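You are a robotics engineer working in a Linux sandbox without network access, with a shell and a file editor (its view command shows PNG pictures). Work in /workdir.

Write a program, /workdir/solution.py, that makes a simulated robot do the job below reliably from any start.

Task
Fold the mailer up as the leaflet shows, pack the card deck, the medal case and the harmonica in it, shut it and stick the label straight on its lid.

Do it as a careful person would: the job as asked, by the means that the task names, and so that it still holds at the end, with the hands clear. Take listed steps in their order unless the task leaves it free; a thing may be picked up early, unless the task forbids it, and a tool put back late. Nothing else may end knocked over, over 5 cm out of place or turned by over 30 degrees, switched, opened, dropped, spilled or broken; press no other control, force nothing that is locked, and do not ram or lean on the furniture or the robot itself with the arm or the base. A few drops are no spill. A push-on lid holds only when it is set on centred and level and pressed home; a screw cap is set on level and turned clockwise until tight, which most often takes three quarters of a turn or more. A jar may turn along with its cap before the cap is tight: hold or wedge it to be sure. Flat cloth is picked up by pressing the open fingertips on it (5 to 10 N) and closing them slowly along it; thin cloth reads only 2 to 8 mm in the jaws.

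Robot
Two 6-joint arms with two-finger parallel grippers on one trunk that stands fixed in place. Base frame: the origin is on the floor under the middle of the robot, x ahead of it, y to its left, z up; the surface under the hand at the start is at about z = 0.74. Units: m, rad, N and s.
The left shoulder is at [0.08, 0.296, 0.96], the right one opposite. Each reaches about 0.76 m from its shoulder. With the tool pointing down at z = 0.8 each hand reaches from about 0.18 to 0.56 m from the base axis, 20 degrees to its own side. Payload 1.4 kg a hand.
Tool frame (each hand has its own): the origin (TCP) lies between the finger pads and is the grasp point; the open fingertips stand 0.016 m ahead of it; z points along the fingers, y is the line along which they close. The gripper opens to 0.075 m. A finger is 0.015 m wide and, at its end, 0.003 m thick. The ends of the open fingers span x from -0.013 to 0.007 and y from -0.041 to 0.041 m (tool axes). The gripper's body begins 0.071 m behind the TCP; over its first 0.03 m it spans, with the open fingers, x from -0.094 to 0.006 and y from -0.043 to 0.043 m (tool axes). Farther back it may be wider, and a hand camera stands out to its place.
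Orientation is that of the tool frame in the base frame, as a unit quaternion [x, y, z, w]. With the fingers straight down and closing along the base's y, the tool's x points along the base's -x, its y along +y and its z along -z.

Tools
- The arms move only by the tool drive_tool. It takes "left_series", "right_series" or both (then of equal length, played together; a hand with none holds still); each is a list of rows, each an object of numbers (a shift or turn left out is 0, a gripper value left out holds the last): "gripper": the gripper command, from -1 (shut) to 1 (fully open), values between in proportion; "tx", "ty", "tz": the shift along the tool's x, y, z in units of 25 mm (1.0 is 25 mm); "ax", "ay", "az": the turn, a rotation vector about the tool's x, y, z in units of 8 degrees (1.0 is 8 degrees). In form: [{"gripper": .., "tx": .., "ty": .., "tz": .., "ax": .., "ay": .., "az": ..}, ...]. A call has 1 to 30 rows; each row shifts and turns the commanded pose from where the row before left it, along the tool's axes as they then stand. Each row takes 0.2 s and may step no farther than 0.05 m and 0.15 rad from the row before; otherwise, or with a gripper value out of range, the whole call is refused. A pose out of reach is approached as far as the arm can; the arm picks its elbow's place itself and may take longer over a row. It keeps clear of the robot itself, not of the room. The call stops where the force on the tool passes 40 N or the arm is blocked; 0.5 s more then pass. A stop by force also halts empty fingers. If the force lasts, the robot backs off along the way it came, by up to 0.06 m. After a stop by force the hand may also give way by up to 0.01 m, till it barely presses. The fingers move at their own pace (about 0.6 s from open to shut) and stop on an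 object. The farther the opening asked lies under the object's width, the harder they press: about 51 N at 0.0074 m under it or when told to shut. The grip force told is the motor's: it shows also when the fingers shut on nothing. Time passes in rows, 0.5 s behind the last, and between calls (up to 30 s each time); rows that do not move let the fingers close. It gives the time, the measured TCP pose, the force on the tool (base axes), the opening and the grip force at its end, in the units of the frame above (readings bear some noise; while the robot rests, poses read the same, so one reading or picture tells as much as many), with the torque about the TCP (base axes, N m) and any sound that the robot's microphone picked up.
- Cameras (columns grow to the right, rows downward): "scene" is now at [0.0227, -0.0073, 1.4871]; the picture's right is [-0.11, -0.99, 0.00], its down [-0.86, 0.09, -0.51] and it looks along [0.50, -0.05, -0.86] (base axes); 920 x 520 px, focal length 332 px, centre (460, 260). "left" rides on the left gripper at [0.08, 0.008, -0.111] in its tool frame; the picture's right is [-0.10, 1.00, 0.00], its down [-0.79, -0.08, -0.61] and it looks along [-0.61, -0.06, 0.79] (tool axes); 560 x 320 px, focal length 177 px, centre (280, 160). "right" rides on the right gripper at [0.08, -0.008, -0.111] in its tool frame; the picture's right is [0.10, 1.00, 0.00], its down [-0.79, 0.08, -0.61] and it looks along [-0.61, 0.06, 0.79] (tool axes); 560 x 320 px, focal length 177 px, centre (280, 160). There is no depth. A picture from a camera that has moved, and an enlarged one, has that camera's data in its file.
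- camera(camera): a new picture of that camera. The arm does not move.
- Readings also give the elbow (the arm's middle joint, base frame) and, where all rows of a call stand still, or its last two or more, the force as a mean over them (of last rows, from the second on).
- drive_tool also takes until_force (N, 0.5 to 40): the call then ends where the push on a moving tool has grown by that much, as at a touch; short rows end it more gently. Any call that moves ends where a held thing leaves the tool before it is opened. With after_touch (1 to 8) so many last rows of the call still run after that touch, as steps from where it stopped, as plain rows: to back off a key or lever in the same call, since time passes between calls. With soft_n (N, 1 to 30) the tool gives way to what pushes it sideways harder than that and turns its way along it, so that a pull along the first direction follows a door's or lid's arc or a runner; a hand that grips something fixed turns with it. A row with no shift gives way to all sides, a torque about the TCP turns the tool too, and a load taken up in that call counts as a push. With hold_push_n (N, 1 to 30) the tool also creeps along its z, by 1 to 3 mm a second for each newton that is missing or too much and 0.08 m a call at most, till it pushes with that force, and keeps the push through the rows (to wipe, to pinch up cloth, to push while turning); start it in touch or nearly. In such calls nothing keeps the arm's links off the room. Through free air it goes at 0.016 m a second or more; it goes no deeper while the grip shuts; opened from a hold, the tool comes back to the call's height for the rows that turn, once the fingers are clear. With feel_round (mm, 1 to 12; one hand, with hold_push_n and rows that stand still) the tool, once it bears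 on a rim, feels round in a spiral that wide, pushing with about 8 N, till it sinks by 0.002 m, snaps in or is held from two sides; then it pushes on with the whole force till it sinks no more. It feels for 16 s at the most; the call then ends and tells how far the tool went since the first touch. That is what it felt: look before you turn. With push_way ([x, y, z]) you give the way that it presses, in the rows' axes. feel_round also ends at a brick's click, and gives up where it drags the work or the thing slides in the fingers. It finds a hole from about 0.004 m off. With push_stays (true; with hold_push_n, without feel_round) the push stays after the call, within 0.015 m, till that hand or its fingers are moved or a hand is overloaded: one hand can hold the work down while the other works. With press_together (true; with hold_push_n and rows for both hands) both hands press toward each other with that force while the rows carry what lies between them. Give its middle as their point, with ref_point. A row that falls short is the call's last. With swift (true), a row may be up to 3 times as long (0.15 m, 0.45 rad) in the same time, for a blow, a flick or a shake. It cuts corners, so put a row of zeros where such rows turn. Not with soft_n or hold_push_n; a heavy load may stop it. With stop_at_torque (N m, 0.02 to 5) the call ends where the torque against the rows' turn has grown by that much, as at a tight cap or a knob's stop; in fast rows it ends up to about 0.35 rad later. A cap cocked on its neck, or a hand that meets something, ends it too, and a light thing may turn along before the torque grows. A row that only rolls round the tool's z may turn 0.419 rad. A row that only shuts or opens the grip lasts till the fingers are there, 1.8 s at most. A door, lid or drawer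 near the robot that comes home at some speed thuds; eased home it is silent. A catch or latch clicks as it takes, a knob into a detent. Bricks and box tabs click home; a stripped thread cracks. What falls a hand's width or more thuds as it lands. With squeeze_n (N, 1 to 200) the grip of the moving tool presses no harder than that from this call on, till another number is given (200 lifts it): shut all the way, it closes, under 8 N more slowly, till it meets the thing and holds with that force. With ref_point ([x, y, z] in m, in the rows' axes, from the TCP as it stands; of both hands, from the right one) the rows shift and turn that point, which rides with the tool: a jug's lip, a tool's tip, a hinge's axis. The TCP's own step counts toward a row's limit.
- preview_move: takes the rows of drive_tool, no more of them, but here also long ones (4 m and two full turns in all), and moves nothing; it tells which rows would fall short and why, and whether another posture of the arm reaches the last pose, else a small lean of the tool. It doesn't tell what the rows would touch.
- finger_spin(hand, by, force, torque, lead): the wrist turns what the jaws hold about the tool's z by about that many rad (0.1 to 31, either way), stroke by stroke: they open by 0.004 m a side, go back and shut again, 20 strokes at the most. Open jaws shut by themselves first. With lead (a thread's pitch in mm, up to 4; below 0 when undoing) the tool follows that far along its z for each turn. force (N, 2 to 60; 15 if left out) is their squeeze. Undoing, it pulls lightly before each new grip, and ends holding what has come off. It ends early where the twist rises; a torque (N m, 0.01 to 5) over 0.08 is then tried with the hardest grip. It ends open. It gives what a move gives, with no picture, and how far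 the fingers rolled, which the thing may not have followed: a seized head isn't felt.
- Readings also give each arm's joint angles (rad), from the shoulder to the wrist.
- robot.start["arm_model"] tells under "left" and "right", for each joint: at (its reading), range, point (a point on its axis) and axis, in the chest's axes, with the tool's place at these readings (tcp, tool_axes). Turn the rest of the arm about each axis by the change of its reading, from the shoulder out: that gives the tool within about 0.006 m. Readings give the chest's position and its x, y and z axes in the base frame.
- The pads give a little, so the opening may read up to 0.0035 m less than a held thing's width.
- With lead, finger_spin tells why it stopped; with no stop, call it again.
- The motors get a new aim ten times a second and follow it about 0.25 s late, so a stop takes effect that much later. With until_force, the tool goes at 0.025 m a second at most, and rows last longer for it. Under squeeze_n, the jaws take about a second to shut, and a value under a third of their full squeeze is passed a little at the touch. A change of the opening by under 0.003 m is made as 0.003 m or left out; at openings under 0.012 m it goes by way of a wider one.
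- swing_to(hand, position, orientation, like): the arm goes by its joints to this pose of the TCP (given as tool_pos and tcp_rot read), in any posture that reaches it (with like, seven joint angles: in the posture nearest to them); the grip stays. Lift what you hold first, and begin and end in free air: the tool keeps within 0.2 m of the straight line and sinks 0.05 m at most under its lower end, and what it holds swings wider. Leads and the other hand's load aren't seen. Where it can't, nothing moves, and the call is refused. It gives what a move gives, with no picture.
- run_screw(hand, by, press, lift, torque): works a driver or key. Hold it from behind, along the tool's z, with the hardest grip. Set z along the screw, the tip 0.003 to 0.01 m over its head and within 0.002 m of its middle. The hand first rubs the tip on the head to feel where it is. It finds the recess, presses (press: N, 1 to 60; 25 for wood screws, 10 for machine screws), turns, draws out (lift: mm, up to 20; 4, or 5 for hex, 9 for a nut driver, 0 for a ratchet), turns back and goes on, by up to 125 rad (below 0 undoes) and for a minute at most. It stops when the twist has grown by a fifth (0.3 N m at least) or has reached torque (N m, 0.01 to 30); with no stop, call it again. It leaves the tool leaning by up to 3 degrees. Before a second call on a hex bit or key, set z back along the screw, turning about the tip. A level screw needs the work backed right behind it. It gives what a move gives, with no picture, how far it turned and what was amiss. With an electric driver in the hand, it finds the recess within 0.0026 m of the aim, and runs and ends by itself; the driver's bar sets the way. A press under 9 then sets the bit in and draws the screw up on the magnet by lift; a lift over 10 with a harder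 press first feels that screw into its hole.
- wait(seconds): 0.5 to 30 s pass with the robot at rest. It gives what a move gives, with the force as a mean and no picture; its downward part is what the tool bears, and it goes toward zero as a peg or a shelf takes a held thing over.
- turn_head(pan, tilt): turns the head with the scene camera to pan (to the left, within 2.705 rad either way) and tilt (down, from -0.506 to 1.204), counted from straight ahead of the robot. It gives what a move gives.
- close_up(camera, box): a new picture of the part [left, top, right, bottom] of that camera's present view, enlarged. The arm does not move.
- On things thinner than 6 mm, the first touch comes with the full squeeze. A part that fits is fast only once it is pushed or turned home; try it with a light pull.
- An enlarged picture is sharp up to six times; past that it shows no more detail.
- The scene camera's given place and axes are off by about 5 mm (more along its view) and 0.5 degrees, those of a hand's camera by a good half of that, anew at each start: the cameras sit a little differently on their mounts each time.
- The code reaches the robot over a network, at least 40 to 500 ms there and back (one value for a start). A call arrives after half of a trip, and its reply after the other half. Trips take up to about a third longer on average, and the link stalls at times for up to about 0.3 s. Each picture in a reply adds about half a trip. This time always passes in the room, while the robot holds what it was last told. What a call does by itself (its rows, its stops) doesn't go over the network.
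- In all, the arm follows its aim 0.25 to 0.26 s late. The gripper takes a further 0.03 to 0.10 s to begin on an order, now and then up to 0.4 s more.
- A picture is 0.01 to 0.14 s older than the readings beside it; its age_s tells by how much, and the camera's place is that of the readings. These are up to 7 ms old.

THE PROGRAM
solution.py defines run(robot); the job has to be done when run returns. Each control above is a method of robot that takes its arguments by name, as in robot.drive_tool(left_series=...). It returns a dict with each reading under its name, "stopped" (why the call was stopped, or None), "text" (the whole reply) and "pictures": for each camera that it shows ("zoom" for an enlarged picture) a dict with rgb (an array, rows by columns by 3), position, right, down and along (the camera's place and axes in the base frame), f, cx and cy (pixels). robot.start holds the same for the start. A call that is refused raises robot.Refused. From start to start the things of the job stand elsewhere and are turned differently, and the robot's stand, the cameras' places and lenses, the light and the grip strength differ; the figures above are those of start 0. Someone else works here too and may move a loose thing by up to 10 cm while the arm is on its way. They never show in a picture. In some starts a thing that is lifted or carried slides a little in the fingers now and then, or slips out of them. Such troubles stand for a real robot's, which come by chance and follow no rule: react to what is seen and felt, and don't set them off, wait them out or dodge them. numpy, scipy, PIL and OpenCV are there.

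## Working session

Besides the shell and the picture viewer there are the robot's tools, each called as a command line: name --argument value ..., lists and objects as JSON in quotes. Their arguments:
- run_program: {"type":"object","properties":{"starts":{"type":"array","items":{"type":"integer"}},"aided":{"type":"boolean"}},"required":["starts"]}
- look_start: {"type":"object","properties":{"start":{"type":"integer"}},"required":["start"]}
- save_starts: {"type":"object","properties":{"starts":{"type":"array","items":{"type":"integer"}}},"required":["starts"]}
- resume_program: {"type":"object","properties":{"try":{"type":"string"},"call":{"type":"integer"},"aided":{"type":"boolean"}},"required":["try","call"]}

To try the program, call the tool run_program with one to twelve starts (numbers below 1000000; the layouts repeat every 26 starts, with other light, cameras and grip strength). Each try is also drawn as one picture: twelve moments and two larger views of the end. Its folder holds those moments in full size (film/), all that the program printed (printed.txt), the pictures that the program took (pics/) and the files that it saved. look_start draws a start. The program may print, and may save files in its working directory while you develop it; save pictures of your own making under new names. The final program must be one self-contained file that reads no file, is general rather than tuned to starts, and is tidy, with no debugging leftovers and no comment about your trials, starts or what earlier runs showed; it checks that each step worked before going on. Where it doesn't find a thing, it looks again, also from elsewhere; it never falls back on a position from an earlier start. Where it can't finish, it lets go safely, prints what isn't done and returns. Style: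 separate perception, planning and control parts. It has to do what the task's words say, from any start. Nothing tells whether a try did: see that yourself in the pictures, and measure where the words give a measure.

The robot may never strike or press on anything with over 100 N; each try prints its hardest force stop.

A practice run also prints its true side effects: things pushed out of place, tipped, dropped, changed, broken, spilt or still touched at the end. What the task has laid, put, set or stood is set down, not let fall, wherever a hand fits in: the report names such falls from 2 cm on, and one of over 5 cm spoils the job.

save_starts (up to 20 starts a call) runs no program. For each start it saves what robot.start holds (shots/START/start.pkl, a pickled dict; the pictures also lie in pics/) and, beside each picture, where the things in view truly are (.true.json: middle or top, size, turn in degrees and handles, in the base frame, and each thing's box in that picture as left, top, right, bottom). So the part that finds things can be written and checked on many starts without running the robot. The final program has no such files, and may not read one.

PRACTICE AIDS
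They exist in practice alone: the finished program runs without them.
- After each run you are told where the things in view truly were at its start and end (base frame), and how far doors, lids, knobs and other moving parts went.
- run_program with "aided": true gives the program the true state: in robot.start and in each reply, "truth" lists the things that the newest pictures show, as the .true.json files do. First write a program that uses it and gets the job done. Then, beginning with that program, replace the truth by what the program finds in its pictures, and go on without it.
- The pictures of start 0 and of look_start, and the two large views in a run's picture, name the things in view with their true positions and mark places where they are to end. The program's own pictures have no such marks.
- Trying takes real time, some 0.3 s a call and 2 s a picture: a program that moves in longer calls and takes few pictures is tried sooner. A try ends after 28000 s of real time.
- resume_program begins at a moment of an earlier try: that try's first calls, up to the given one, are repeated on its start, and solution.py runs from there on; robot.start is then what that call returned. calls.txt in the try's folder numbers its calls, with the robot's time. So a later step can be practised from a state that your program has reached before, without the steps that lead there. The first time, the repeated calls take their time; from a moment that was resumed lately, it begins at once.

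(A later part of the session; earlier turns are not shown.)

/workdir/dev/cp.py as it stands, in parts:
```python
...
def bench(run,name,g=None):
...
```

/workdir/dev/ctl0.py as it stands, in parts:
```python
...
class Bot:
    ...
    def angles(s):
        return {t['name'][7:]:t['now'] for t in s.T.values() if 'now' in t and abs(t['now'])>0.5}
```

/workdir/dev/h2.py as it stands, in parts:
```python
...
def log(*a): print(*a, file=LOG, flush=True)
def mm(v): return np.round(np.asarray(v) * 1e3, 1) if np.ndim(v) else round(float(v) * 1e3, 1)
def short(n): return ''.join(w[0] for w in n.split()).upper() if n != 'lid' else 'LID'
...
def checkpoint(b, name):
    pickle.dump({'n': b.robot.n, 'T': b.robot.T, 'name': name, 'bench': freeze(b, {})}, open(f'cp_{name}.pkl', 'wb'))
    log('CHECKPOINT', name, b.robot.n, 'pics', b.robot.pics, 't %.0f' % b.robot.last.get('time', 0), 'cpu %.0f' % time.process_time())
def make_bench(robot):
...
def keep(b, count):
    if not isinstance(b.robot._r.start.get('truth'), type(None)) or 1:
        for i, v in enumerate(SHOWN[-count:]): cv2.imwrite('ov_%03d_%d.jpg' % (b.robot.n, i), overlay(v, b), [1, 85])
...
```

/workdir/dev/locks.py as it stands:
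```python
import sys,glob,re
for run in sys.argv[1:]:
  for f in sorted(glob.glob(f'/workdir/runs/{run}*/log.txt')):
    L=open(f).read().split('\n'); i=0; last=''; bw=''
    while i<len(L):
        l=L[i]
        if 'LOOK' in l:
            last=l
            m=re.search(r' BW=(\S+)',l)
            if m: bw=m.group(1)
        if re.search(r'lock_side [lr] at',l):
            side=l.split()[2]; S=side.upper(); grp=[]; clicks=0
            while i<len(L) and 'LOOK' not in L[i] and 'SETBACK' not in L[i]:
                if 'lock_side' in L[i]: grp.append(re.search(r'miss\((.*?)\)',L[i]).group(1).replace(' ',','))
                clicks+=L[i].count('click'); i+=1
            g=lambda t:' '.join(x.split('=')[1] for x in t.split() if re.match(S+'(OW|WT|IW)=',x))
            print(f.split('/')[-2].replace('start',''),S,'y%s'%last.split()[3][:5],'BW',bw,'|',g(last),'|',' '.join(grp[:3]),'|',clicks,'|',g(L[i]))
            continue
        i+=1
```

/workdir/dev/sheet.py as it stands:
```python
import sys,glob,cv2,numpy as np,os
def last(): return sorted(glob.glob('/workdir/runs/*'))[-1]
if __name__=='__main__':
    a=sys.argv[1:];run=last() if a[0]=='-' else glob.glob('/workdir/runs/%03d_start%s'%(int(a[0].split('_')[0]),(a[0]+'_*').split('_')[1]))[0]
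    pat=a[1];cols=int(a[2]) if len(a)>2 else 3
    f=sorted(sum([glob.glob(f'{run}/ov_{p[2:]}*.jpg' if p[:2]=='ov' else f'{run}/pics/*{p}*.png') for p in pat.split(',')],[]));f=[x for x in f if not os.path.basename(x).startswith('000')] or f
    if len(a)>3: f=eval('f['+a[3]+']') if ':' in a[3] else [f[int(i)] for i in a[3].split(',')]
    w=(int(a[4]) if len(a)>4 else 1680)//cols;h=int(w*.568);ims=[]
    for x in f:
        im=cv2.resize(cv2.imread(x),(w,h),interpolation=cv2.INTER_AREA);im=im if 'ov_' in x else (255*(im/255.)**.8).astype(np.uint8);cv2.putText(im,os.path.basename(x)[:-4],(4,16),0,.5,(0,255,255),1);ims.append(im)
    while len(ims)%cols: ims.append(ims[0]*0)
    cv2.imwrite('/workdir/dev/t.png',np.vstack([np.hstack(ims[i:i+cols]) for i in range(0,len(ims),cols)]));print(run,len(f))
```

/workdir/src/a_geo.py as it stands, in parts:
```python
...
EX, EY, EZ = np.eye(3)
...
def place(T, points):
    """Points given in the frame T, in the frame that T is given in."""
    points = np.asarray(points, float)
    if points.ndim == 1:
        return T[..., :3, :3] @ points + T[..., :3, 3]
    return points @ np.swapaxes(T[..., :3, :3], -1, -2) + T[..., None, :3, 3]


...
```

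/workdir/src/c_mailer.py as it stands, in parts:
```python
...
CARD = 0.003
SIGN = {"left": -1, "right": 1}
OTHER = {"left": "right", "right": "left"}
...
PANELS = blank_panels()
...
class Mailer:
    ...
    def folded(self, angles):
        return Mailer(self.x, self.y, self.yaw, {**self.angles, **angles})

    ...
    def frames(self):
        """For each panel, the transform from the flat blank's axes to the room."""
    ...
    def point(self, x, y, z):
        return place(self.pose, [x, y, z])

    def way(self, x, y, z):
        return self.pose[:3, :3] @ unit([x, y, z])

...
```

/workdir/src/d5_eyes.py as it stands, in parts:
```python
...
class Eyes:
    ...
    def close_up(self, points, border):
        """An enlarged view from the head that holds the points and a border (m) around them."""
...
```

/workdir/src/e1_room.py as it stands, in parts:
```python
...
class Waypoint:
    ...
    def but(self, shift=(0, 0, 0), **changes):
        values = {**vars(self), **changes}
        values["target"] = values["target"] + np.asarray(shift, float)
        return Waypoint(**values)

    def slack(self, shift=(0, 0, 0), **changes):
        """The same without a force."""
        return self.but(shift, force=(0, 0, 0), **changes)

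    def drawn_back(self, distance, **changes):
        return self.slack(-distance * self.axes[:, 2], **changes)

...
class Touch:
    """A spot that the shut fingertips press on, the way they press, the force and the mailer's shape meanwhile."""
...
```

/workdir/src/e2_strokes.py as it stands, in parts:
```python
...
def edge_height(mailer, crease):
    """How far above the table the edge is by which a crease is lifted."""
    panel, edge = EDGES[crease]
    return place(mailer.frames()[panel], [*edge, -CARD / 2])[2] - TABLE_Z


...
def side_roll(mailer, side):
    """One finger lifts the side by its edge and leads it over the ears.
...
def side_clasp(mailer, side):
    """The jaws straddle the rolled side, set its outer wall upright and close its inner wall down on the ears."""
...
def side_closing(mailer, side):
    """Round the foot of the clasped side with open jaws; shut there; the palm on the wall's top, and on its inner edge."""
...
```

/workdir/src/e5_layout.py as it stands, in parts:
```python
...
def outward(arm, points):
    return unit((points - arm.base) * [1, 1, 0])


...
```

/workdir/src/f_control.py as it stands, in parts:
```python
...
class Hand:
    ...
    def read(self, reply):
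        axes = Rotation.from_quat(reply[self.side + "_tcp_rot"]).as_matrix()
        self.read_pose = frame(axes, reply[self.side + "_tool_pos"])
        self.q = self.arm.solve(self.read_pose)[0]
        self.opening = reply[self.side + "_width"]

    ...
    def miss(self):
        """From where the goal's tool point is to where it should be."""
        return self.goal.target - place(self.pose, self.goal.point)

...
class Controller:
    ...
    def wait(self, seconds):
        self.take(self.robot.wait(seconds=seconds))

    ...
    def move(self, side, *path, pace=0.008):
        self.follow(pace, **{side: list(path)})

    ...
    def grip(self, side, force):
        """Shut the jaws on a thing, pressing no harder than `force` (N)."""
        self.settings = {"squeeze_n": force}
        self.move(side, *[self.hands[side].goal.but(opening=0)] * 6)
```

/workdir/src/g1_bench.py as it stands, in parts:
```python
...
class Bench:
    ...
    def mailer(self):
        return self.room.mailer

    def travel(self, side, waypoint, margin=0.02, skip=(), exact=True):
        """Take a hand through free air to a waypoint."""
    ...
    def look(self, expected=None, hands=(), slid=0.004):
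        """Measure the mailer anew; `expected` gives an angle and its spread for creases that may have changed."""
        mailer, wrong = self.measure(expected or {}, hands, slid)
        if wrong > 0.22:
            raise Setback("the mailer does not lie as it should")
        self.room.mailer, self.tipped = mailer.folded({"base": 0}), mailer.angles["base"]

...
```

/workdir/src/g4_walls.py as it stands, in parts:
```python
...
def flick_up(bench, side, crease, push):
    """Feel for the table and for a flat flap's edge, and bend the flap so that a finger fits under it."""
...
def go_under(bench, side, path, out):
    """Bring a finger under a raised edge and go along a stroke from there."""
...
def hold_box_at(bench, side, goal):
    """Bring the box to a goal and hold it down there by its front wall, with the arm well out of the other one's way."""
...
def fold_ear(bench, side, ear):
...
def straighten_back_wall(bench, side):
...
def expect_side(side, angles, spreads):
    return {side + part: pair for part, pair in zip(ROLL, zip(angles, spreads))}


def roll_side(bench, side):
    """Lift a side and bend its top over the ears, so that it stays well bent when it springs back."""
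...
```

```bash
cd /workdir && for d in runs/086_start{57,62,64,67,70,73,74,75,77} runs/085_start*; do echo $d; awk '/CHECKPOINT 5_back/{f=1} /6_roll/{f=0} f' $d/log.txt | grep -E "LOOK|== 6" | sed -E 's/ e[-+].* w0\.[0-9]+//; s/  LOOK //' | awk '{printf "%s | ", $0} END{print ""}' | sed -E 's/0\.[0-9]{3} -?0\.[0-9]{3} //g' | cut -c1-330; done
```

```text
runs/086_start57
169 -38.5 BW=86 LID=7(9) | == 6 fold the right side | 175 -38.6 FW=83(82) BW=86 | 185 -99.7 FW=81 BW=83 | 191 -100.0 FW=88(88) | 199 -99.7 BW=79(79) RBE=83(82) | 206 -99.8 BW=79(79) RFE=86(86) | 216 -99.8 BW=77(76) RBE=82(82) | 
runs/086_start62
220 -41.7 BW=82 LID=4(1) LBE=-1(-5) RBE=-1(-5) | == 6 fold the right side | 226 -41.8 FW=85 BW=81(84) LID=5(1) | 234 -100.1 FW=85(84) BW=75 LID=5(-0) | 240 -100.1 FW=89(88) LID=5(-0) | 247 -100.2 BW=72(75) RBE=81(80) | 254 -100.0 BW=73(75) RFE=85(85) | 264 -99.9 BW=79(81) RBE=81(80) | 
runs/086_start64
182 -40.6 BW=83 LID=2(1) | == 6 fold the right side | 186 -40.6 FW=83(82) BW=82 | 196 -99.8 FW=81 BW=78 | 202 -100.3 FW=88(88) | 210 -100.1 BW=75(76) RBE=83(82) | 217 -100.1 BW=75(76) RFE=87(85) | 227 -100.1 BW=79(80) RBE=83(82) | 
runs/086_start67
195 -37.7 BW=112 LID=-7(1) | == 6 fold the right side | 201 -37.9 FW=82 BW=86 LID=-3(1) | 209 -99.4 FW=82 BW=82 | 215 -99.8 FW=89(89) | 223 -99.6 BW=77(76) RBE=84(82) | 230 -99.7 BW=76(76) RFE=87(85) | 240 -99.7 BW=82(81) RBE=82(82) | 
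runs/086_start70
181 -44.1 BW=83 LID=3(1) | == 6 fold the right side | 185 -44.2 FW=83(83) BW=83 | 193 -99.9 FW=83 BW=81 | 199 -100.3 FW=88(88) | 207 -99.9 BW=76(76) RBE=85(83) | 214 -100.0 BW=76(76) RFE=87(86) | 224 -100.2 BW=82(81) RBE=85(83) | 
runs/086_start73
147 -39.8 BW=82 LID=3(1) | == 6 fold the right side | 151 -39.8 FW=81 BW=82(83) | 161 -99.6 FW=81 BW=77 | 167 -100.4 FW=87(88) | 174 -100.2 BW=75(75) RBE=83(81) | 181 -100.2 BW=75(75) RFE=85(84) | 191 -100.2 BW=80(80) RBE=85(81) | 
runs/086_start74
141 -36.3 BW=82 LID=3(1) | == 6 fold the right side | 147 -36.5 FW=76(82) BW=82 | 155 -99.7 FW=82 BW=77 | 161 -100.4 FW=89(88) | 168 -100.2 BW=75(76) RBE=85(83) | 175 -100.2 BW=75(76) RFE=87(85) | 185 -100.2 BW=80(81) RBE=85(83) | 
runs/086_start75
147 -42.5 BW=113 LID=-6(0) | == 6 fold the right side | 153 -44.1 FW=83(82) BW=85 LID=-3(1) | 161 -100.0 FW=81 BW=80 | 167 -100.7 FW=86(87) | 174 -100.6 BW=76(77) RBE=83(82) | 181 -100.6 BW=76(77) RFE=86(86) | 191 -100.7 BW=79(80) RBE=82(82) | 
runs/086_start77
172 -40.9 BW=81 LID=4(0) | == 6 fold the right side | 178 -41.2 FW=84 BW=81(82) LID=4(0) TF=-3(0) | 188 -99.9 FW=83(84) BW=77 LID=4(0) | 194 -100.0 FW=89(88) | 201 -100.0 BW=74(76) RBE=84(83) | 208 -100.0 BW=74(76) RFE=86(84) | 218 -100.2 BW=80(81) RBE=86(83) | 
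runs/085_start0
197 -42.3 BW=81 LID=5(1) TF=-3(0) LBE=-1(-5) | == 6 fold the right side | 203 -42.4 FW=84 BW=81(84) LID=5(1) TF=-3(0) LBE=-1(-5) | 213 -99.8 FW=83(84) BW=76 LID=4(0) | 219 -99.8 FW=87(88) BW=76(79) LID=4(0) | 227 -99.7 BW=74(76) RBE=87(86) | 234 -99.7 BW=74(76) RFE=85(86) | 244 -99.7 BW=80(82) RBE=86(86) | 
runs/085_start10
199 -42.8 BW=81 LID=4(0) | == 6 fold the right side | 205 -42.7 FW=84 BW=81(83) LID=4(0) | 213 -99.8 FW=83(83) BW=78 LID=4(0) | 219 -99.7 FW=88(88) | 226 -99.4 BW=74(76) RBE=86(83) | 235 -99.7 BW=74(76) RFE=89(86) | 245 -99.7 BW=79(81) RBE=85(83) | 
runs/085_start16
184 -37.3 BW=82 LID=3(0) | == 6 fold the right side | 188 -37.3 FW=83(82) BW=81 | 198 -99.6 FW=83 BW=74 | 204 -99.9 FW=89(88) | 211 -99.8 BW=73(74) RBE=85(83) | 218 -99.8 BW=73(74) RFE=88(86) | 228 -100.0 BW=81(81) RBE=85(83) | 
runs/085_start17
159 -39.2 BW=82 LID=4(1) RBE=1(-3) | == 6 fold the right side | 163 -39.4 FW=82(82) BW=82 | 173 -99.8 FW=82 BW=74 | 179 -100.4 FW=88(88) | 187 -100.5 BW=74(75) RBE=80(82) | 194 -100.3 BW=74(75) RFE=88(87) | 204 -100.3 BW=81(81) RBE=83(82) | 
runs/085_start19
173 -43.4 BW=82 LID=2(1) | == 6 fold the right side | 177 -43.5 FW=84(83) BW=82 | 185 -99.3 FW=84 BW=80 | 191 -99.9 FW=88(88) | 199 -99.8 BW=75(76) RBE=85(84) | 206 -99.8 BW=75(76) RFE=83(87) | 216 -99.9 BW=80(80) RBE=85(84) | 
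runs/085_start21
186 -40.3 BW=82 LID=3(1) | == 6 fold the right side | 190 -40.4 FW=81 BW=82(83) | 200 -99.9 FW=82 BW=79 RBE=2(-1) | 206 -100.3 FW=87(87) | 213 -100.1 BW=75 RBE=83(82) | 220 -100.2 BW=75(75) RFE=87(85) | 230 -100.5 BW=82(80) RBE=83(82) | 
runs/085_start25
172 -41.1 BW=82 LID=2(1) | == 6 fold the right side | 178 -41.2 FW=83 BW=82(82) | 186 -99.9 FW=82(83) BW=77 | 192 -100.3 FW=87(88) | 199 -100.1 BW=75(76) RBE=86(83) | 206 -100.2 BW=74(76) RFE=84(85) | 216 -100.3 BW=78(80) RBE=84(83) | 
runs/085_start3
172 -43.7 BW=82 LID=3(1) | == 6 fold the right side | 178 -43.7 FW=83(82) BW=82 TF=-3(0) | 186 -99.9 FW=83 BW=79 | 192 -100.4 FW=88(88) LID=4(1) | 200 -100.3 BW=74(76) RBE=84(82) | 207 -100.3 BW=74(76) RFE=87(86) | 217 -100.3 BW=79(81) RBE=84(82) | 
runs/085_start4
184 -42.3 BW=113(120) LID=12(1) | == 6 fold the right side | 190 -42.4 FW=83(82) BW=82 TF=-5(0) | 200 -99.4 FW=81 BW=73 | 206 -100.1 FW=87(88) BW=72(76) LID=7(-0) | 213 -99.7 BW=73(76) RBE=84(82) | 220 -99.8 BW=73(76) RFE=86(86) | 230 -99.9 BW=79(81) RBE=82(82) | 
runs/085_start8
209 -35.9 BW=82 LID=2(1) | == 6 fold the right side | 213 -35.9 FW=83 BW=81(82) | 221 -99.9 FW=83(82) BW=79 | 227 -100.5 FW=88(87) | 235 -100.4 BW=75(76) RBE=83(82) | 242 -100.4 BW=74(76) RFE=87(84) | 252 -100.4 BW=79(80) RBE=87(82) RLW=3(-0) | 
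```

```bash
cd /workdir && grep -n "ear" src/c_mailer.py | head; cat > exp/ear.py <<'EOF'
def TT(b, tag):
    b.eyes.close_up(b.mailer.point(.06, 0, .05), .11); got=b.robot.fresh; keep(b,1)
    h=b.hands['right']
    log('   PROBE',b.robot.n,tag,' '.join('%s=%.1f'%(short(n),b.robot.T['mailer '+n]['now']) for n in ('back wall','front wall','right back ear','right front ear','right outer wall','right wall top','right inner wall') if 'mailer '+n in got),'miss',mm(h.miss()),'w',mm(h.opening),'clicks',b.control.clicks)
EARMAX=152
def ear_touches(mailer, ear):
    crease, start = PANELS[ear], mailer.angles[ear]
    spot = np.array([0.139 * crease.outward[0], 0.074 if crease.parent == "back wall" else -0.074, -CARD / 2])
    touches = []
    for angle in np.r_[start - 18, np.linspace(start, EARMAX, 19)]:
        giving = np.interp(angle, [0, 90, 140], [0, 3, 4]) * (crease.parent == "back wall")
        shape = mailer.folded({ear: angle, "back wall": mailer.angles["back wall"] + giving})
        T = shape.frames()[ear]
        force = 1.7 * np.clip((angle - start + 5) / 25, 0, 1) * (T[:3, 2] + EZ * np.interp(angle, [50, 90, 130], [0.3, 0, -0.2]))
        touches.append(Touch(place(T, spot), T[:3, 2], force, shape if touches else mailer))
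    return touches
def run(robot):
    b = bench = make_bench(robot); BENCHES.append(b); side='right'; control=b.control
    try:
        hold_box_at(bench, OTHER[side], bench.stations[side])
        for ear in (" back ear", " front ear"): fold_ear(bench, side, side + ear)
        straighten_back_wall(bench, side); TT(b,'straight'); checkpoint(b,'6_roll')
        out, crease = bench.mailer.way(SIGN[side], 0, 0), side + " outer wall"
        for k in range(4):
            if edge_height(bench.mailer, crease) > 0.012: break
            flick_up(bench, side, crease, 4+k%3/2)
            bench.look(expect_side(side, (8, 3, 3), (8, 7, 7)), [side])
        TT(b,'flicked')
        path = side_roll(bench.mailer, side); n=len(path)
        go_under(bench, side, path[:n//3], out); TT(b,'roll1')
        control.move(side,*path[n//3:n//2],pace=.013); TT(b,'roll2')
        control.move(side,*path[n//2:3*n//4],pace=.013); TT(b,'roll3')
        control.move(side,*path[3*n//4:],pace=.013); TT(b,'roll4')
        bench.control.wait(12)
        last = path[-1].slack()
        bench.control.move(side, last, last.but(0.03 * EZ - 0.01 * out), last.but(0.11 * EZ), pace=0.015)
        bench.look(expect_side(side, (45, 45, 15), (18, 20, 12)), [side]); TT(b,'rolled')
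        path = side_clasp(bench.mailer, side); n=len(path)
        around, shut, palm, leant = side_closing(bench.mailer, side)
        bench.travel(side, path[0].drawn_back(0.045))
        control.move(side, *path[:n-4]); TT(b,'clasp')
        control.move(side, *path[n-4:], around); TT(b,'around')
        control.move(side, *[shut] * 5, pace=0.004); TT(b,'shut')
        control.grip(side, 4)
        control.move(side, *[palm.but(force=-force * EZ) for force in (8, 16, 16, 3)]); TT(b,'palm3')
        control.settings, free = {"squeeze_n": 200}, leant.but(opening=0.036)
        control.move(side, *[leant.but(force=-force * EZ) for force in (3, 3, 12, 24, 24)]); TT(b,'leant24')
        control.move(side, *[free.but(force=-24 * EZ)] * 3); TT(b,'free24')
        control.move(side, free, free.but(0.01 * EZ), free.but(0.09 * EZ), pace=0.012); TT(b,'end')
    except Exception: log(traceback.format_exc()[-600:])
EOF
dev/mk dbg+ear 86_74:6 86_57:6 86_75:6 86_64:6
```

```text
42:    ear = [(0.095, 0.0625), (0.146, 0.0625), (0.149, 0.0655), (0.149, 0.115), (0.123, 0.128), (0.095, 0.130)]
46:    def strip(near, far, near_half, far_half):
47:        return [(near, -near_half), (far, -far_half), (far, far_half), (near, near_half)]
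51:                ("front ear", [(x, -y) for x, y in ear], "front wall", 0.095),
52:                ("back ear", ear, "back wall", 0.095),
62:CREASES = list(PANELS)  # each is named after the panel that it swings; the base tips about its rear edge
145:        nearest = np.full(points.shape[:-1], np.inf)
152:                nearest = np.minimum(nearest, gap)
153:        return nearest
resume runs/086_start74 call 142
resume runs/086_start57 call 170
resume runs/086_start75 call 148
resume runs/086_start64 call 183
```

resume_program --try "runs/086_start74" --call 142 --aided true

```text
start 74: the program ran to its end; ended at 564 s after 97 calls; force stops 0; side effects: keepsake box front is still touched; picture: runs/088_start74/film.png
truly, at the start (base frame, m): mailer middle [0.406, -0.004, 0.741], turned -27.0 degrees; card deck middle [0.481, 0.466, 0.748], turned 120.0 degrees; mailer inside top [0.407, 0.0, 0.743], turned -27.0 degrees; medal case middle [0.37, 0.392, 0.748], turned 160.0 degrees; harmonica middle [0.602, -0.256, 0.748], turned 151.0 degrees; label middle [0.383, -0.391, 0.815], turned -79.0 degrees; mailer left back ear middle [0.34, 0.135, 0.741], turned to 0.0 degrees (shut 90.0, open 0.0); mailer left outer wall middle [0.285, 0.057, 0.741], turned to -0.0 degrees (shut 90.0, open 0.0); mailer left wall top middle [0.249, 0.075, 0.741], turned to 0.0 degrees (shut 90.0, open 0.0); mailer left inner wall middle [0.214, 0.092, 0.741], turned to 0.0 degrees (shut 90.0, open 0.0); mailer left lid wing middle [0.389, 0.216, 0.741], turned to 0.0 degrees (shut 90.0, open 0.0); mailer back wall middle [0.449, 0.081, 0.741], turned to -0.0 degrees (shut 90.0, open 0.0); mailer front wall middle [0.363, -0.089, 0.741], turned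 to 0.0 degrees (shut 90.0, open 0.0); mailer left front ear middle [0.255, -0.034, 0.741], turned to -0.0 degrees (shut 90.0, open 0.0); mailer lid middle [0.491, 0.165, 0.741], turned to -0.0 degrees (shut 90.0, open 0.0); mailer right front ear middle [0.472, -0.143, 0.741], turned to -0.0 degrees (shut 90.0, open 0.0)
truly, at the end (base frame, m): mailer middle [0.421, 0.014, 0.742], turned -99.0 degrees; card deck middle [0.481, 0.466, 0.748], turned 120.0 degrees; mailer inside top [0.425, 0.013, 0.743], turned -99.0 degrees; medal case middle [0.37, 0.392, 0.748], turned 160.0 degrees; harmonica middle [0.602, -0.256, 0.748], turned 151.0 degrees; label middle [0.383, -0.391, 0.815], turned -79.0 degrees; mailer right inner wall middle [0.404, -0.093, 0.815], turned to 64.8 degrees (shut 90.0, open 0.0); mailer front wall middle [0.362, 0.024, 0.778], turned to 87.6 degrees (shut 90.0, open 0.0); mailer right lid wing middle [0.477, -0.111, 0.871], turned to -0.0 degrees (shut 90.0, open 0.0); mailer left front ear middle [0.381, 0.144, 0.777], turned to -1.0 degrees (shut 90.0, open 0.0); mailer right wall top middle [0.398, -0.127, 0.802], turned to 48.2 degrees (shut 90.0, open 0.0); mailer right back ear middle [0.442, -0.088, 0.78], turned to 85.7 degrees (shut 90.0, open 0.0); mailer right outer wall middle [0.402, -0.106, 0.77], turned to 51.5 degrees (shut 90.0, open 0.0); mailer right front ear middle [0.372, -0.075, 0.778], turned to 89.5 degrees (shut 90.0, open 0.0); mailer left outer wall middle [0.443, 0.147, 0.742], turned to 0.0 degrees (shut 90.0, open 0.0); mailer lid middle [0.496, 0.002, 0.871], turned to -0.3 degrees (shut 90.0, open 0.0)
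truly, parts that move: mailer left back ear turns from 90 (shut) to 0 (open) degrees: 0 at the start, -0.9 to 0 on the way, -0.8 at the end; mailer left outer wall turns from 90 (shut) to 0 (open) degrees: -0 at the start, -0 to 0.1 on the way, 0 at the end; mailer left wall top turns from 90 (shut) to 0 (open) degrees: 0 at the start, 0 to 0 on the way, -0 at the end; mailer left inner wall turns from 90 (shut) to 0 (open) degrees: 0 at the start, 0 to 0 on the way, -0 at the end; mailer left lid wing turns from 90 (shut) to 0 (open) degrees: 0 at the start, 0 to 1.4 on the way, 1.4 at the end; mailer back wall turns from 90 (shut) to 0 (open) degrees: -0 at the start, -0 to 89.8 on the way, 83.4 at the end; mailer front wall turns from 90 (shut) to 0 (open) degrees: 0 at the start, 0 to 87.7 on the way, 87.6 at the end; mailer left front ear turns from 90 (shut) to 0 (open) degrees: -0 at the start, -1 to -0 on the way, -1 at the end
```

```bash
cd /workdir && grep -E "PROBE|LOOK|SETB|Error|plan_pokes" runs/088_start74/log.txt
```

```text
  LOOK 147 0.416 0.001 -36.4 e+3,+2,-0.4 w0.04 FW=76(82) BW=82
  LOOK 157 0.423 0.012 -99.7 e+3,+2,-0.7 w0.02 FW=82 BW=79
  LOOK 163 0.423 0.014 -100.3 e+3,+2,-0.3 w0.03 FW=88(88)
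  plan_pokes  right m15
  LOOK 171 0.424 0.014 -100.1 e+4,+2,-0.1 w0.02 BW=74(74) RBE=91(88)
  plan_pokes  right m12
  LOOK 178 0.423 0.014 -100.2 e+3,+1,-0.2 w0.03 BW=73(74) RFE=93(91)
  LOOK 188 0.424 0.015 -100.2 e+4,+2,-0.2 w0.00 BW=81(82) RBE=88(87)
   PROBE 189 straight BW=82.0 FW=87.6 RBE=87.3 RFE=91.2 ROW=0.1 RWT=-0.2 miss [0.1 0.5 2. ] w 26.0 clicks 0
  LOOK 197 0.424 0.014 -100.1 e+4,+1,-0.1 w0.01 ROW=0 RWT=0(0) RIW=1(0)
  LOOK 205 0.424 0.014 -100.1 e+4,+1,-0.1 w0.01 ROW=5 RWT=2(3) RIW=2(-0)
   PROBE 206 flicked BW=82.0 FW=87.7 RFE=91.2 RWT=2.7 RIW=-0.1 miss [ 0.7 -0.5 -0.7] w 50.0 clicks 0
   PROBE 211 roll1 BW=82.0 FW=87.7 RBE=87.3 RFE=91.2 ROW=56.7 RWT=10.8 RIW=6.4 miss [-1.  -1.9 -2.3] w 47.0 clicks 0
   PROBE 213 roll2 FW=87.7 RBE=89.3 RFE=91.2 ROW=88.7 RWT=9.4 RIW=5.2 miss [-1.  -4.  -1.6] w 47.0 clicks 0
   PROBE 215 roll3 BW=81.9 FW=87.6 RBE=90.2 RFE=91.2 ROW=90.4 RWT=49.1 RIW=12.8 miss [-0.4 -5.4  0.4] w 47.0 clicks 0
   PROBE 217 roll4 BW=82.5 FW=87.6 RBE=89.6 RFE=91.2 ROW=90.0 RWT=71.5 RIW=45.8 miss [-0.9 -1.7  3.8] w 39.4 clicks 0
  LOOK 221 0.423 0.014 -100.2 e+3,+1,-0.2 w0.03 LID=3(-0) ROW=51 RWT=47 RIW=21(23)
   PROBE 222 rolled BW=82.9 FW=87.7 RIW=23.3 miss [0.9 0.2 1.8] w 39.6 clicks 0
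   PROBE 226 clasp BW=82.7 FW=87.6 RBE=90.0 RFE=91.2 ROW=90.3 RWT=74.1 RIW=43.0 miss [-3.4  0.8 -3.7] w 35.8 clicks 0
   PROBE 228 around BW=83.8 FW=87.6 RBE=89.6 RFE=91.2 ROW=90.0 RWT=86.1 RIW=70.4 miss [-2. -2. -3.] w 34.1 clicks 0
   PROBE 230 shut BW=83.5 FW=87.6 RBE=89.6 RFE=89.6 ROW=90.0 RWT=68.5 RIW=111.5 miss [-3.3 -1.6 -3.5] w 8.6 clicks 0
   PROBE 233 palm3 BW=83.5 FW=87.6 RBE=89.8 RFE=89.8 ROW=90.2 RWT=69.1 RIW=110.9 miss [-0.5 -2.2 -4.3] w 8.6 clicks 0
   PROBE 235 leant24 BW=83.4 FW=87.6 RBE=90.0 RFE=90.0 ROW=90.3 RWT=71.0 RIW=102.5 miss [-0.7 -5.1 -0.4] w 21.6 clicks 0
   PROBE 237 free24 BW=83.4 FW=87.6 RBE=89.3 RFE=89.4 ROW=89.0 RWT=84.1 RIW=78.7 miss [-1.1 -9.   2.1] w 35.5 clicks 0
   PROBE 239 end FW=87.6 RBE=85.7 RFE=89.5 ROW=51.5 RWT=48.2 RIW=64.8 miss [-0.8  0.2 -0.2] w 35.6 clicks 0
```

```bash
cd /workdir; python3 dev/locks.py 085 | cut -c1-150; python3 dev/sheet.py 88_74 ov228,ov230,ov233,ov235 2 : 1400; diff <(sed -n '/^def lock_side/,/^def press_top/p' old/src16/g4_walls.py) <(sed -n '/^def lock_side/,/^def press_top/p' src/g4_walls.py); sed -n 1,64p src/b_arm.py
```

```text
085_0 R y0.120 BW 80(82) | 49 55 19(32) | 2,0,-4 1,-1,-2 -2,3,1 | 2 | 90(90) 86(88) 85(91)
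085_0 R y0.121 BW 80(82) | 90(90) 86(88) 85(91) | -1,1,-0 -2,2,0 1,-1,1 | 0 | 
085_0 L y0.001 BW 87 | 49 48 10(11) | -3,-3,-4 -2,-3,-6 -2,3,2 | 2 | 89(90) 85(90) 87(89)
085_10 R y0.165 BW 79(81) | 47 53 17(30) | 2,2,-8 2,0,-7 0,4,-1 | 2 | 91(90) 84(81) 85(99)
085_10 R y0.165 BW 79(81) | 91(90) 84(81) 85(99) | -1,1,0 -1,3,2 1,0,2 | 0 | 
085_10 L y0.005 BW 87 | 48 42 10 | -4,-3,-5 -3,-4,-6 -0,1,3 | 2 | 90(90) 84(90) 84(90)
085_16 R y0.029 BW 81(81) | 49 50 20(26) | 2,0,-2 1,-1,-0 -2,3,-1 | 2 | 88(90) 86(88) 86(91)
085_16 R y0.030 BW 81(81) | 88(90) 86(88) 86(91) | -1,1,0 -1,1,-0 0,-0,0 | 0 | 90(95)
085_16 L y0.002 BW 87 | 50 43 11 | -2,-2,-5 -1,-4,-6 1,2,4 | 2 | 89(90) 86(90) 86(90)
085_17 R y0.012 BW 81(81) | 48 47 14(23) | 2,-0,-3 2,-1,-2 -1,3,0 | 2 | 89(90) 85(80) 86(99)
085_17 R y0.012 BW 81(81) | 89(90) 85(80) 86(99) | -0,0,-0 1,2,2 -0,-1,0 | 0 | 85(94)
085_17 L y0.001 BW 87 | 49 46 10 | -4,-2,-5 -2,-2,-6 0,3,3 | 2 | 89(90) 86(90) 86(89)
085_19 R y-0.00 BW 80(80) | 50 49 19(24) | 2,1,-2 0,-1,-1 -2,5,1 | 2 | 89(90) 86(81) 86(98)
085_19 R y-0.00 BW 80(80) | 89(90) 86(81) 86(98) | 0,0,0 0,2,1 -1,0,-0 | 0 | 86(92)
085_19 L y0.000 BW 87 | 49 45 12(9) | -3,-2,-4 -2,-3,-5 -1,4,4 | 2 | 89(90) 86(90) 86(89)
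085_21 R y-0.00 BW 82(80) | 49 47 16(23) | 3,-1,-3 2,-2,-1 -1,2,-1 | 0 | 52(51) 50(43) 62(69)
085_21 R y-0.00 BW 82(80) | 52(51) 50(43) 62(69) | 2,2,-0 2,0,0 -2,3,1 | 2 | 89(90) 86(88) 86(91)
085_21 R y0.000 BW 82(80) | 89(90) 86(88) 86(91) | -0,2,1 -0,3,1 -0,1,0 | 0 | 86(95)
085_21 L y0.001 BW 88 | 48 48 10(10) | -3,-2,-5 -2,-3,-6 1,3,2 | 2 | 89(90) 85(91) 86(89)
085_25 R y0.119 BW 78(80) | 48 49 20(28) | 2,1,-5 1,-1,-3 -2,5,1 | 0 | 51(51) 49(42) 57(66)
085_25 R y0.120 BW 78(80) | 51(51) 49(42) 57(66) | 1,0,-1 1,-1,-1 -2,5,1 | 0 | 51(51) 49(42) 60(69)
085_25 R y0.121 BW 78(80) | 51(51) 49(42) 60(69) | 1,2,-1 1,0,-1 -2,5,1 | 0 | 51(51) 51(42) 58(70)
085_25 R y0.121 BW 80 | 73(70) | 1,0,-1 0,-1,-0 -2,5,2 | 2 | 91(90) 91(85) 94(94)
085_25 R y0.121 BW 80 | 91(90) 91(85) 94(94) | 0,1,0 -1,3,4 -1,0,0 | 0 | 
085_25 L y0.018 BW 87 | 48 49 9(10) | -5,-2,-4 -3,-2,-5 -3,5,4 | 2 | 87(90) 87(90) 86(90)
085_3 R y-0.00 BW 79(81) | 48 45 14(18) | 2,-0,-3 1,-1,-2 -2,5,2 | 2 | 90(90) 86(80) 85(99)
085_3 R y-0.00 BW 79(81) | 90(90) 86(80) 85(99) | 0,2,1 -0,5,3 -0,0,1 | 0 | 86(95)
085_3 L y0.001 BW 87 | 49 47 12(12) | -2,-2,-3 -1,-3,-4 0,4,3 | 2 | 89(90) 87(90) 86(89)
085_4 R y-0.00 BW 79(81) | 49 48 19(22) | 2,-1,-3 1,-3,-2 -1,3,-1 | 0 | 51(51) 52(45) 59(66)
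085_4 R y-0.00 BW 79(81) | 51(51) 52(45) 59(66) | 1,-1,-1 1,-2,-0 -1,3,1 | 2 | 90(90) 86(88) 85(91)
085_4 R y-0.00 BW 79(81) | 90(90) 86(88) 85(91) | -0,1,0 -0,3,0 -1,0,1 | 0 | 
085_4 L y0.002 BW 87 | 49 50 7(10) | -2,-2,-5 -1,-2,-6 2,3,2 | 2 | 91(90) 85(90) 85(89)
085_8 R y0.059 BW 79(80) | 48 48 18(25) | 3,-1,-4 2,-2,-2 -1,4,2 | 0 | 51(51) 52(42) 59(67)
085_8 R y0.059 BW 79(80) | 51(51) 52(42) 59(67) | 3,1,-2 2,-1,-0 -0,5,2 | 0 | 90(90) 83(75) 84(105)
085_8 R y0.059 BW 79(80) | 90(90) 83(75) 84(105) | -1,1,-0 -1,5,4 -0,1,0 | 2 | 83(95)
085_8 L y0.000 BW 87 | 49 47 12(12) | -2,-2,-3 -1,-3,-4 1,2,1 | 2 | 89(90) 87(90) 85(89)
/workdir/runs/088_start74 4
4c4
<     around, shut, palm = side_closing(bench.mailer, side)
---
>     around, shut, palm, leant = side_closing(bench.mailer, side)
9,11c9,12
<     control.move(side, *[palm.but(force=-force * EZ) for force in (8, 16, 24, 24)])
<     control.settings, palm = {"squeeze_n": 200}, palm.but(opening=0.036)
<     control.move(side, *[palm.but(force=-24 * EZ)] * 3, palm, palm.but(0.01 * EZ), palm.but(0.09 * EZ), pace=0.012)
---
>     control.move(side, *[palm.but(force=-force * EZ) for force in (8, 16, 16, 3)])
>     control.settings, free = {"squeeze_n": 200}, leant.but(opening=0.036)
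>     control.move(side, *[leant.but(force=-force * EZ) for force in (3, 3, 12, 24, 24)], *[free.but(force=-24 * EZ)] * 3,
>                  free, free.but(0.01 * EZ), free.but(0.09 * EZ), pace=0.012)


# ======================================================================
# Model of an arm
# ======================================================================

UPPER_ARM, FOREARM, FOREARM_OFFSET, WRIST_LINK = 0.264, 0.245, 0.060, 0.074
SHOULDER_OFFSET = 0.020
TCP_FROM_WRIST = np.array([0.044, 0.0, 0.1664])
USED_JOINTS = [0, 1, 3, 4, 5, 6]
LINK_MASSES = (1.47, 0.98, 0.47, 0.40, 0.60)
JOINT_STIFFNESS = np.array([80.0, 80.0, 80.0, 10.0, 10.0, 10.0])
JOINT_LAG = np.array([0.0025, 0.005, 0.003, 0.002, 0.004, 0.0035])
HAND_CAMERA = (0.087, 0.0, -0.12)
TIP = np.array([0.001, 0.0, 0.016])
WIDE_OPEN = 0.075

# Spread of an arm's errors: joint zeros, tilt and shift of its foot, shift and turn of its camera, sag.
ERROR_SPREAD = np.repeat([0.04, 0.04, 0.014, 0.009, 0.003, 0.005, 0.003, 0.003], 3)


def capsule_spheres(capsules):
    """Rows (link, x, y, z, radius) that fill capsules given as (link, end, end, radius)."""
    rows = []
    for link, a, b, radius in capsules:
        count = int(np.ceil(np.linalg.norm(np.subtract(a, b)) / max(radius, 0.008))) + 1
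        rows += [(link, *centre, radius) for centre in np.linspace(a, b, count)]
    return np.array(rows)


BODY_SPHERES = capsule_spheres(
    [(5, HAND_CAMERA, HAND_CAMERA, 0.021), (5, (-0.01, 0, -0.115), (0.07, 0, -0.118), 0.010)]
    + [(5, (x, -0.029, -0.086), (x, 0.029, -0.086), 0.018) for x in (-0.078, -0.055, -0.033, -0.010)]
    + [(4, (0, 0, 0), (0, 0, 0.06), 0.034), (3, (-0.04, 0, 0.074), (-0.066, 0, 0.074), 0.039),
       (3, (-0.04, 0, 0.03), (-0.05, 0, 0.06), 0.027), (3, (0, -0.02, 0), (0, 0.02, 0), 0.034),
       (2, (-0.055, 0, 0.02), (-0.06, 0, 0.22), 0.037), (2, (0, -0.02, 0), (0, 0.02, 0), 0.042),
       (1, (0, 0, 0.12), (0, 0, 0.24), 0.04)])

# A finger is a wedge: by height z, the far end of its slanted edge and its half thickness.
FINGER_SPHERES = capsule_spheres(
    [(5, (0.006 - r, r, z), (far + r, r, z), r) for z, far, r in (
        (0.0145, -0.005, 0.0015), (0.008, -0.012, 0.0025), (0.0, -0.020, 0.0037), (-0.01, -0.030, 0.0052),
        (-0.021, -0.041, 0.0068), (-0.034, -0.054, 0.0087), (-0.047, -0.073, 0.0105), (-0.06, -0.094, 0.0125))])
NO_LOAD = np.zeros((0, 5))


class Arm:
    """Kinematics of one arm. Joint angles and poses may be stacks."""

    def __init__(self, start, side):
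        self.side = side
        model = start["arm_model"][side]
        self.limits = np.array(model["range"])[USED_JOINTS]
        points = np.array(model["point"]) + start["chest position"]
        self.base = np.array([points[0][0], points[0][1], points[1][2]])
        self.errors = np.zeros(len(ERROR_SPREAD))
        self.load = NO_LOAD

    def links(self, q):
        """Frames of the turret, upper arm, forearm, wrist link, wrist and tool."""
        q = np.asarray(q, float)
        zero = np.zeros_like(q[..., 0])
        out = np.stack([np.cos(q[..., 0]), -np.sin(q[..., 0]), zero], -1)
        across = np.stack([np.sin(q[..., 0]), np.cos(q[..., 0]), zero], -1)
```

View /workdir/dev/t.png

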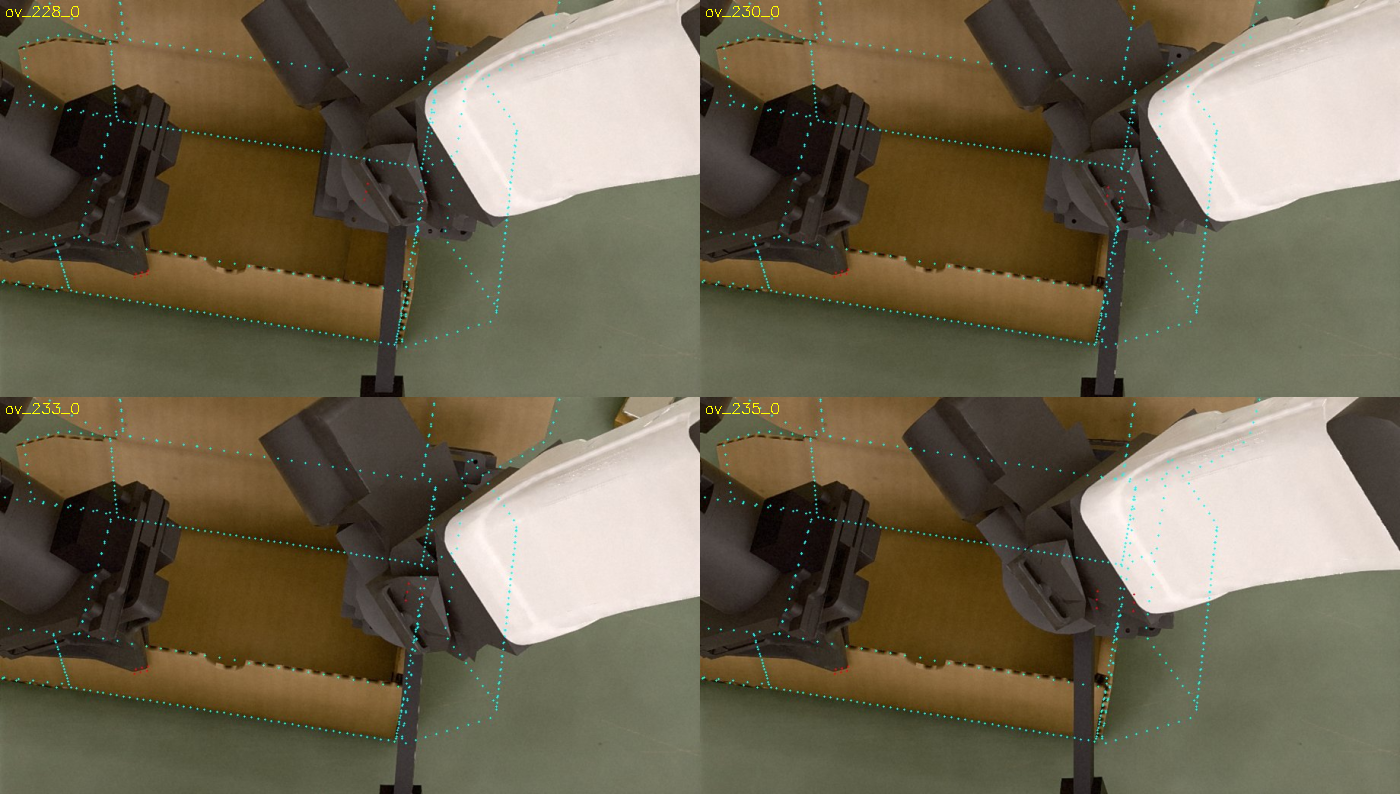

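```bash
cd /workdir && python3 - <<'EOF'
s=open('exp/ear.py').read()
head=s[:s.index('def run(robot)')]
open('exp/ear0.py','w').write(head)
open('exp/lk.py','w').write(head+'''
def run(robot):
    b = bench = make_bench(robot); BENCHES.append(b); side='right'; control=b.control
    try:
        hold_box_at(bench, OTHER[side], bench.stations[side])
        for ear in (" back ear", " front ear"): fold_ear(bench, side, side + ear)
        straighten_back_wall(bench, side)
        roll_side(b,side); checkpoint(b,'6_rolled')
        path = side_clasp(bench.mailer, side); n=len(path)
        around, shut, palm, leant = side_closing(bench.mailer, side)
        bench.travel(side, path[0].drawn_back(0.045))
        control.move(side, *path, around); TT(b,'around')
        control.move(side, *[shut] * 5, pace=0.004); TT(b,'shut')
        control.grip(side, 4); TT(b,'grip4')
        for F in (16,24,24,28,32):
            control.move(side, *[palm.but(force=-force * EZ) for force in (8, F, F, F)]); TT(b,'palm%d'%F); log('      F',np.round(b.robot.last['right_contact_force']),b.robot.last['right_grip_force'])
            control.move(side, palm.but(force=-2*EZ))
        control.settings, free = {"squeeze_n": 200}, palm.but(opening=0.036)
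        control.move(side, *[free.but(force=-24 * EZ)] * 4); TT(b,'free24')
        control.move(side, free, free.but(0.01 * EZ), free.but(0.09 * EZ), pace=0.012); TT(b,'end')
    except Exception: log(traceback.format_exc()[-600:])
''')
EOF
dev/mk dbg+lk 86_74:6
```

```text
resume runs/086_start74 call 142
```

resume_program --try "runs/086_start74" --call 142 --aided true

```text
start 74: the program ran to its end; ended at 576 s after 89 calls; force stops 0; side effects: keepsake box front is still touched; picture: runs/089_start74/film.png
truly, at the start (base frame, m): mailer middle [0.406, -0.004, 0.741], turned -27.0 degrees; card deck middle [0.481, 0.466, 0.748], turned 120.0 degrees; mailer inside top [0.407, 0.0, 0.743], turned -27.0 degrees; medal case middle [0.37, 0.392, 0.748], turned 160.0 degrees; harmonica middle [0.602, -0.256, 0.748], turned 151.0 degrees; label middle [0.383, -0.391, 0.815], turned -79.0 degrees; mailer left back ear middle [0.34, 0.135, 0.741], turned to 0.0 degrees (shut 90.0, open 0.0); mailer left outer wall middle [0.285, 0.057, 0.741], turned to -0.0 degrees (shut 90.0, open 0.0); mailer left wall top middle [0.249, 0.075, 0.741], turned to 0.0 degrees (shut 90.0, open 0.0); mailer left inner wall middle [0.214, 0.092, 0.741], turned to 0.0 degrees (shut 90.0, open 0.0); mailer left lid wing middle [0.389, 0.216, 0.741], turned to 0.0 degrees (shut 90.0, open 0.0); mailer back wall middle [0.449, 0.081, 0.741], turned to -0.0 degrees (shut 90.0, open 0.0); mailer front wall middle [0.363, -0.089, 0.741], turned to 0.0 degrees (shut 90.0, open 0.0); mailer left front ear middle [0.255, -0.034, 0.741], turned to -0.0 degrees (shut 90.0, open 0.0); mailer lid middle [0.491, 0.165, 0.741], turned to -0.0 degrees (shut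 90.0, open 0.0); mailer right front ear middle [0.472, -0.143, 0.741], turned to -0.0 degrees (shut 90.0, open 0.0)
truly, at the end (base frame, m): mailer middle [0.42, 0.014, 0.742], turned -99.0 degrees; card deck middle [0.481, 0.466, 0.748], turned 120.0 degrees; mailer inside top [0.424, 0.013, 0.743], turned -99.0 degrees; medal case middle [0.37, 0.392, 0.748], turned 160.0 degrees; harmonica middle [0.602, -0.256, 0.748], turned 151.0 degrees; label middle [0.383, -0.391, 0.815], turned -79.0 degrees; mailer right wall top middle [0.406, -0.08, 0.815], turned to 88.6 degrees (shut 90.0, open 0.0); mailer right lid wing middle [0.466, -0.109, 0.872], turned to -0.2 degrees (shut 90.0, open 0.0); mailer front wall middle [0.361, 0.023, 0.778], turned to 88.2 degrees (shut 90.0, open 0.0); mailer left front ear middle [0.379, 0.143, 0.777], turned to -1.0 degrees (shut 90.0, open 0.0); mailer right inner wall middle [0.406, -0.077, 0.779], turned to 90.9 degrees (shut 90.0, open 0.0); mailer right outer wall middle [0.405, -0.084, 0.778], turned to 89.6 degrees (shut 90.0, open 0.0); mailer right back ear middle [0.439, -0.086, 0.778], turned to 89.5 degrees (shut 90.0, open 0.0); mailer right front ear middle [0.372, -0.075, 0.777], turned to 89.5 degrees (shut 90.0, open 0.0); mailer lid middle [0.484, 0.004, 0.872], turned to -0.3 degrees (shut 90.0, open 0.0); mailer left outer wall middle [0.441, 0.147, 0.742], turned to 0.1 degrees (shut 90.0, open 0.0)
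truly, parts that move: mailer left back ear turns from 90 (shut) to 0 (open) degrees: 0 at the start, -0.9 to 0 on the way, -0.8 at the end; mailer left outer wall turns from 90 (shut) to 0 (open) degrees: -0 at the start, -0 to 0.1 on the way, 0.1 at the end; mailer left wall top turns from 90 (shut) to 0 (open) degrees: 0 at the start, 0 to 0 on the way, -0 at the end; mailer left inner wall turns from 90 (shut) to 0 (open) degrees: 0 at the start, 0 to 0 on the way, -0 at the end; mailer left lid wing turns from 90 (shut) to 0 (open) degrees: 0 at the start, 0 to 1.4 on the way, 1.4 at the end; mailer back wall turns from 90 (shut) to 0 (open) degrees: -0 at the start, -0 to 89.9 on the way, 87.8 at the end; mailer front wall turns from 90 (shut) to 0 (open) degrees: 0 at the start, 0 to 88.2 on the way, 88.2 at the end; mailer left front ear turns from 90 (shut) to 0 (open) degrees: -0 at the start, -1 to -0 on the way, -1 at the end
```

```bash
cd /workdir && grep -E "PROBE|SETB|Error|  F |heard|STOP|CHECK" runs/089_start74/log.txt
```

```text
CHECKPOINT 6_rolled 203 pics 13 t 515 cpu 13
   PROBE 208 around BW=83.6 FW=88.0 RBE=89.8 RFE=91.5 ROW=90.2 RWT=84.7 RIW=70.3 miss [-0.3 -3.1 -3.7] w 35.8 clicks 0
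   PROBE 210 shut BW=83.3 FW=88.1 RBE=89.6 RFE=89.6 ROW=90.0 RWT=68.2 RIW=111.8 miss [-1.7 -1.8 -2.9] w 8.6 clicks 0
   PROBE 212 grip4 BW=83.3 FW=88.1 RBE=89.6 RFE=89.6 ROW=90.0 RWT=68.2 RIW=111.8 miss [-1.7 -1.8 -2.9] w 8.6 clicks 0
   PROBE 214 palm16 BW=83.3 FW=88.0 RBE=89.9 RFE=89.8 ROW=90.3 RWT=69.0 RIW=111.0 miss [ 1.7 -2.1 -2.7] w 8.6 clicks 0
      F [-4. -0. 18.] 31.3
   PROBE 217 palm24 BW=83.3 FW=88.0 RBE=89.7 RFE=89.7 ROW=90.1 RWT=69.4 RIW=110.7 miss [ 4.2 -0.3 -0.7] w 8.6 clicks 0
      F [-4. -1. 25.] 30.7
   PROBE 220 palm24 BW=83.3 FW=88.1 RBE=89.9 RFE=89.8 ROW=90.3 RWT=70.0 RIW=110.1 miss [ 3.9 -0.3 -0.3] w 8.6 clicks 0
      F [-3. -0. 26.] 31.7
   PROBE 223 palm28 BW=83.3 FW=88.1 RBE=89.8 RFE=89.8 ROW=90.2 RWT=71.3 RIW=108.8 miss [5.8 1.2 3.7] w 8.6 clicks 0
      F [-3.  0. 27.] 31.6
   PROBE 226 palm32 BW=83.3 FW=88.1 RBE=89.8 RFE=89.8 ROW=90.2 RWT=73.5 RIW=106.6 miss [6.  1.4 4.2] w 8.6 clicks 0
      F [-3.  2. 29.] 31.5
   TEXT 228 heard: click, click
   PROBE 229 free24 BW=87.8 FW=88.1 RBE=89.5 RFE=89.5 ROW=89.6 RWT=89.5 RIW=90.9 miss [ 3.  -2.5  1.3] w 35.6 clicks 2
   PROBE 231 end FW=88.2 RBE=89.5 RFE=89.5 ROW=89.6 RWT=88.6 RIW=90.9 miss [-0.9  0.4  0.4] w 35.8 clicks 2
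```

```bash
cd /workdir && python3 - <<'EOF'
head=open('exp/ear0.py').read()
open('exp/lk.py','w').write(head+'''
def run(robot):
    b = bench = make_bench(robot); BENCHES.append(b); side='right'; control=b.control
    def G(tag): log('      G',tag,b.robot.n,np.round(b.robot.last['right_contact_force']),b.robot.last['right_grip_force'],b.robot.last['right_width'],'clicks',control.clicks)
    try:
        path = side_clasp(bench.mailer, side); n=len(path)
        around, shut, palm, leant = side_closing(bench.mailer, side)
        bench.travel(side, path[0].drawn_back(0.045))
        control.move(side, *path, around)
        for o in (0.006,0.007,0.008,0.009,0.010,0.012):
            control.move(side, *[shut] * 5, pace=0.004); G('shut')
            control.move(side, *[shut.but(opening=o)] * 1); G('a%s'%o)
            control.move(side, *[shut.but(opening=o)] * 4); G('b%s'%o); TT(b,'o%s'%o)
        control.move(side, *[shut] * 5, pace=0.004); G('shut')
        control.move(side, *[palm.but(force=-force * EZ) for force in (8, 16, 24, 24)]); G('palm')
        for o in (0.008,0.009,0.010,0.012):
            control.move(side, *[palm.but(force=-24*EZ,opening=o)] * 4); G('p%s'%o); TT(b,'p%s'%o)
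            if control.clicks: break
            control.move(side, *[palm.but(force=-3*EZ)] * 5)
            control.move(side, *[palm.but(force=-force * EZ) for force in (8, 16, 24, 24)])
        free = leant.but(opening=0.036)
        control.move(side, *[leant.but(force=-force * EZ) for force in (3, 3, 12, 24, 24)]); TT(b,'leant')
        control.move(side, *[free.but(force=-24 * EZ)] * 4); TT(b,'free24')
        control.move(side, free, free.but(0.01 * EZ), free.but(0.09 * EZ), pace=0.012); TT(b,'end')
    except Exception: log(traceback.format_exc()[-600:])
''')
EOF
dev/mk dbg+lk 89_74:6_rolled
```

```text
resume runs/089_start74 call 203
```

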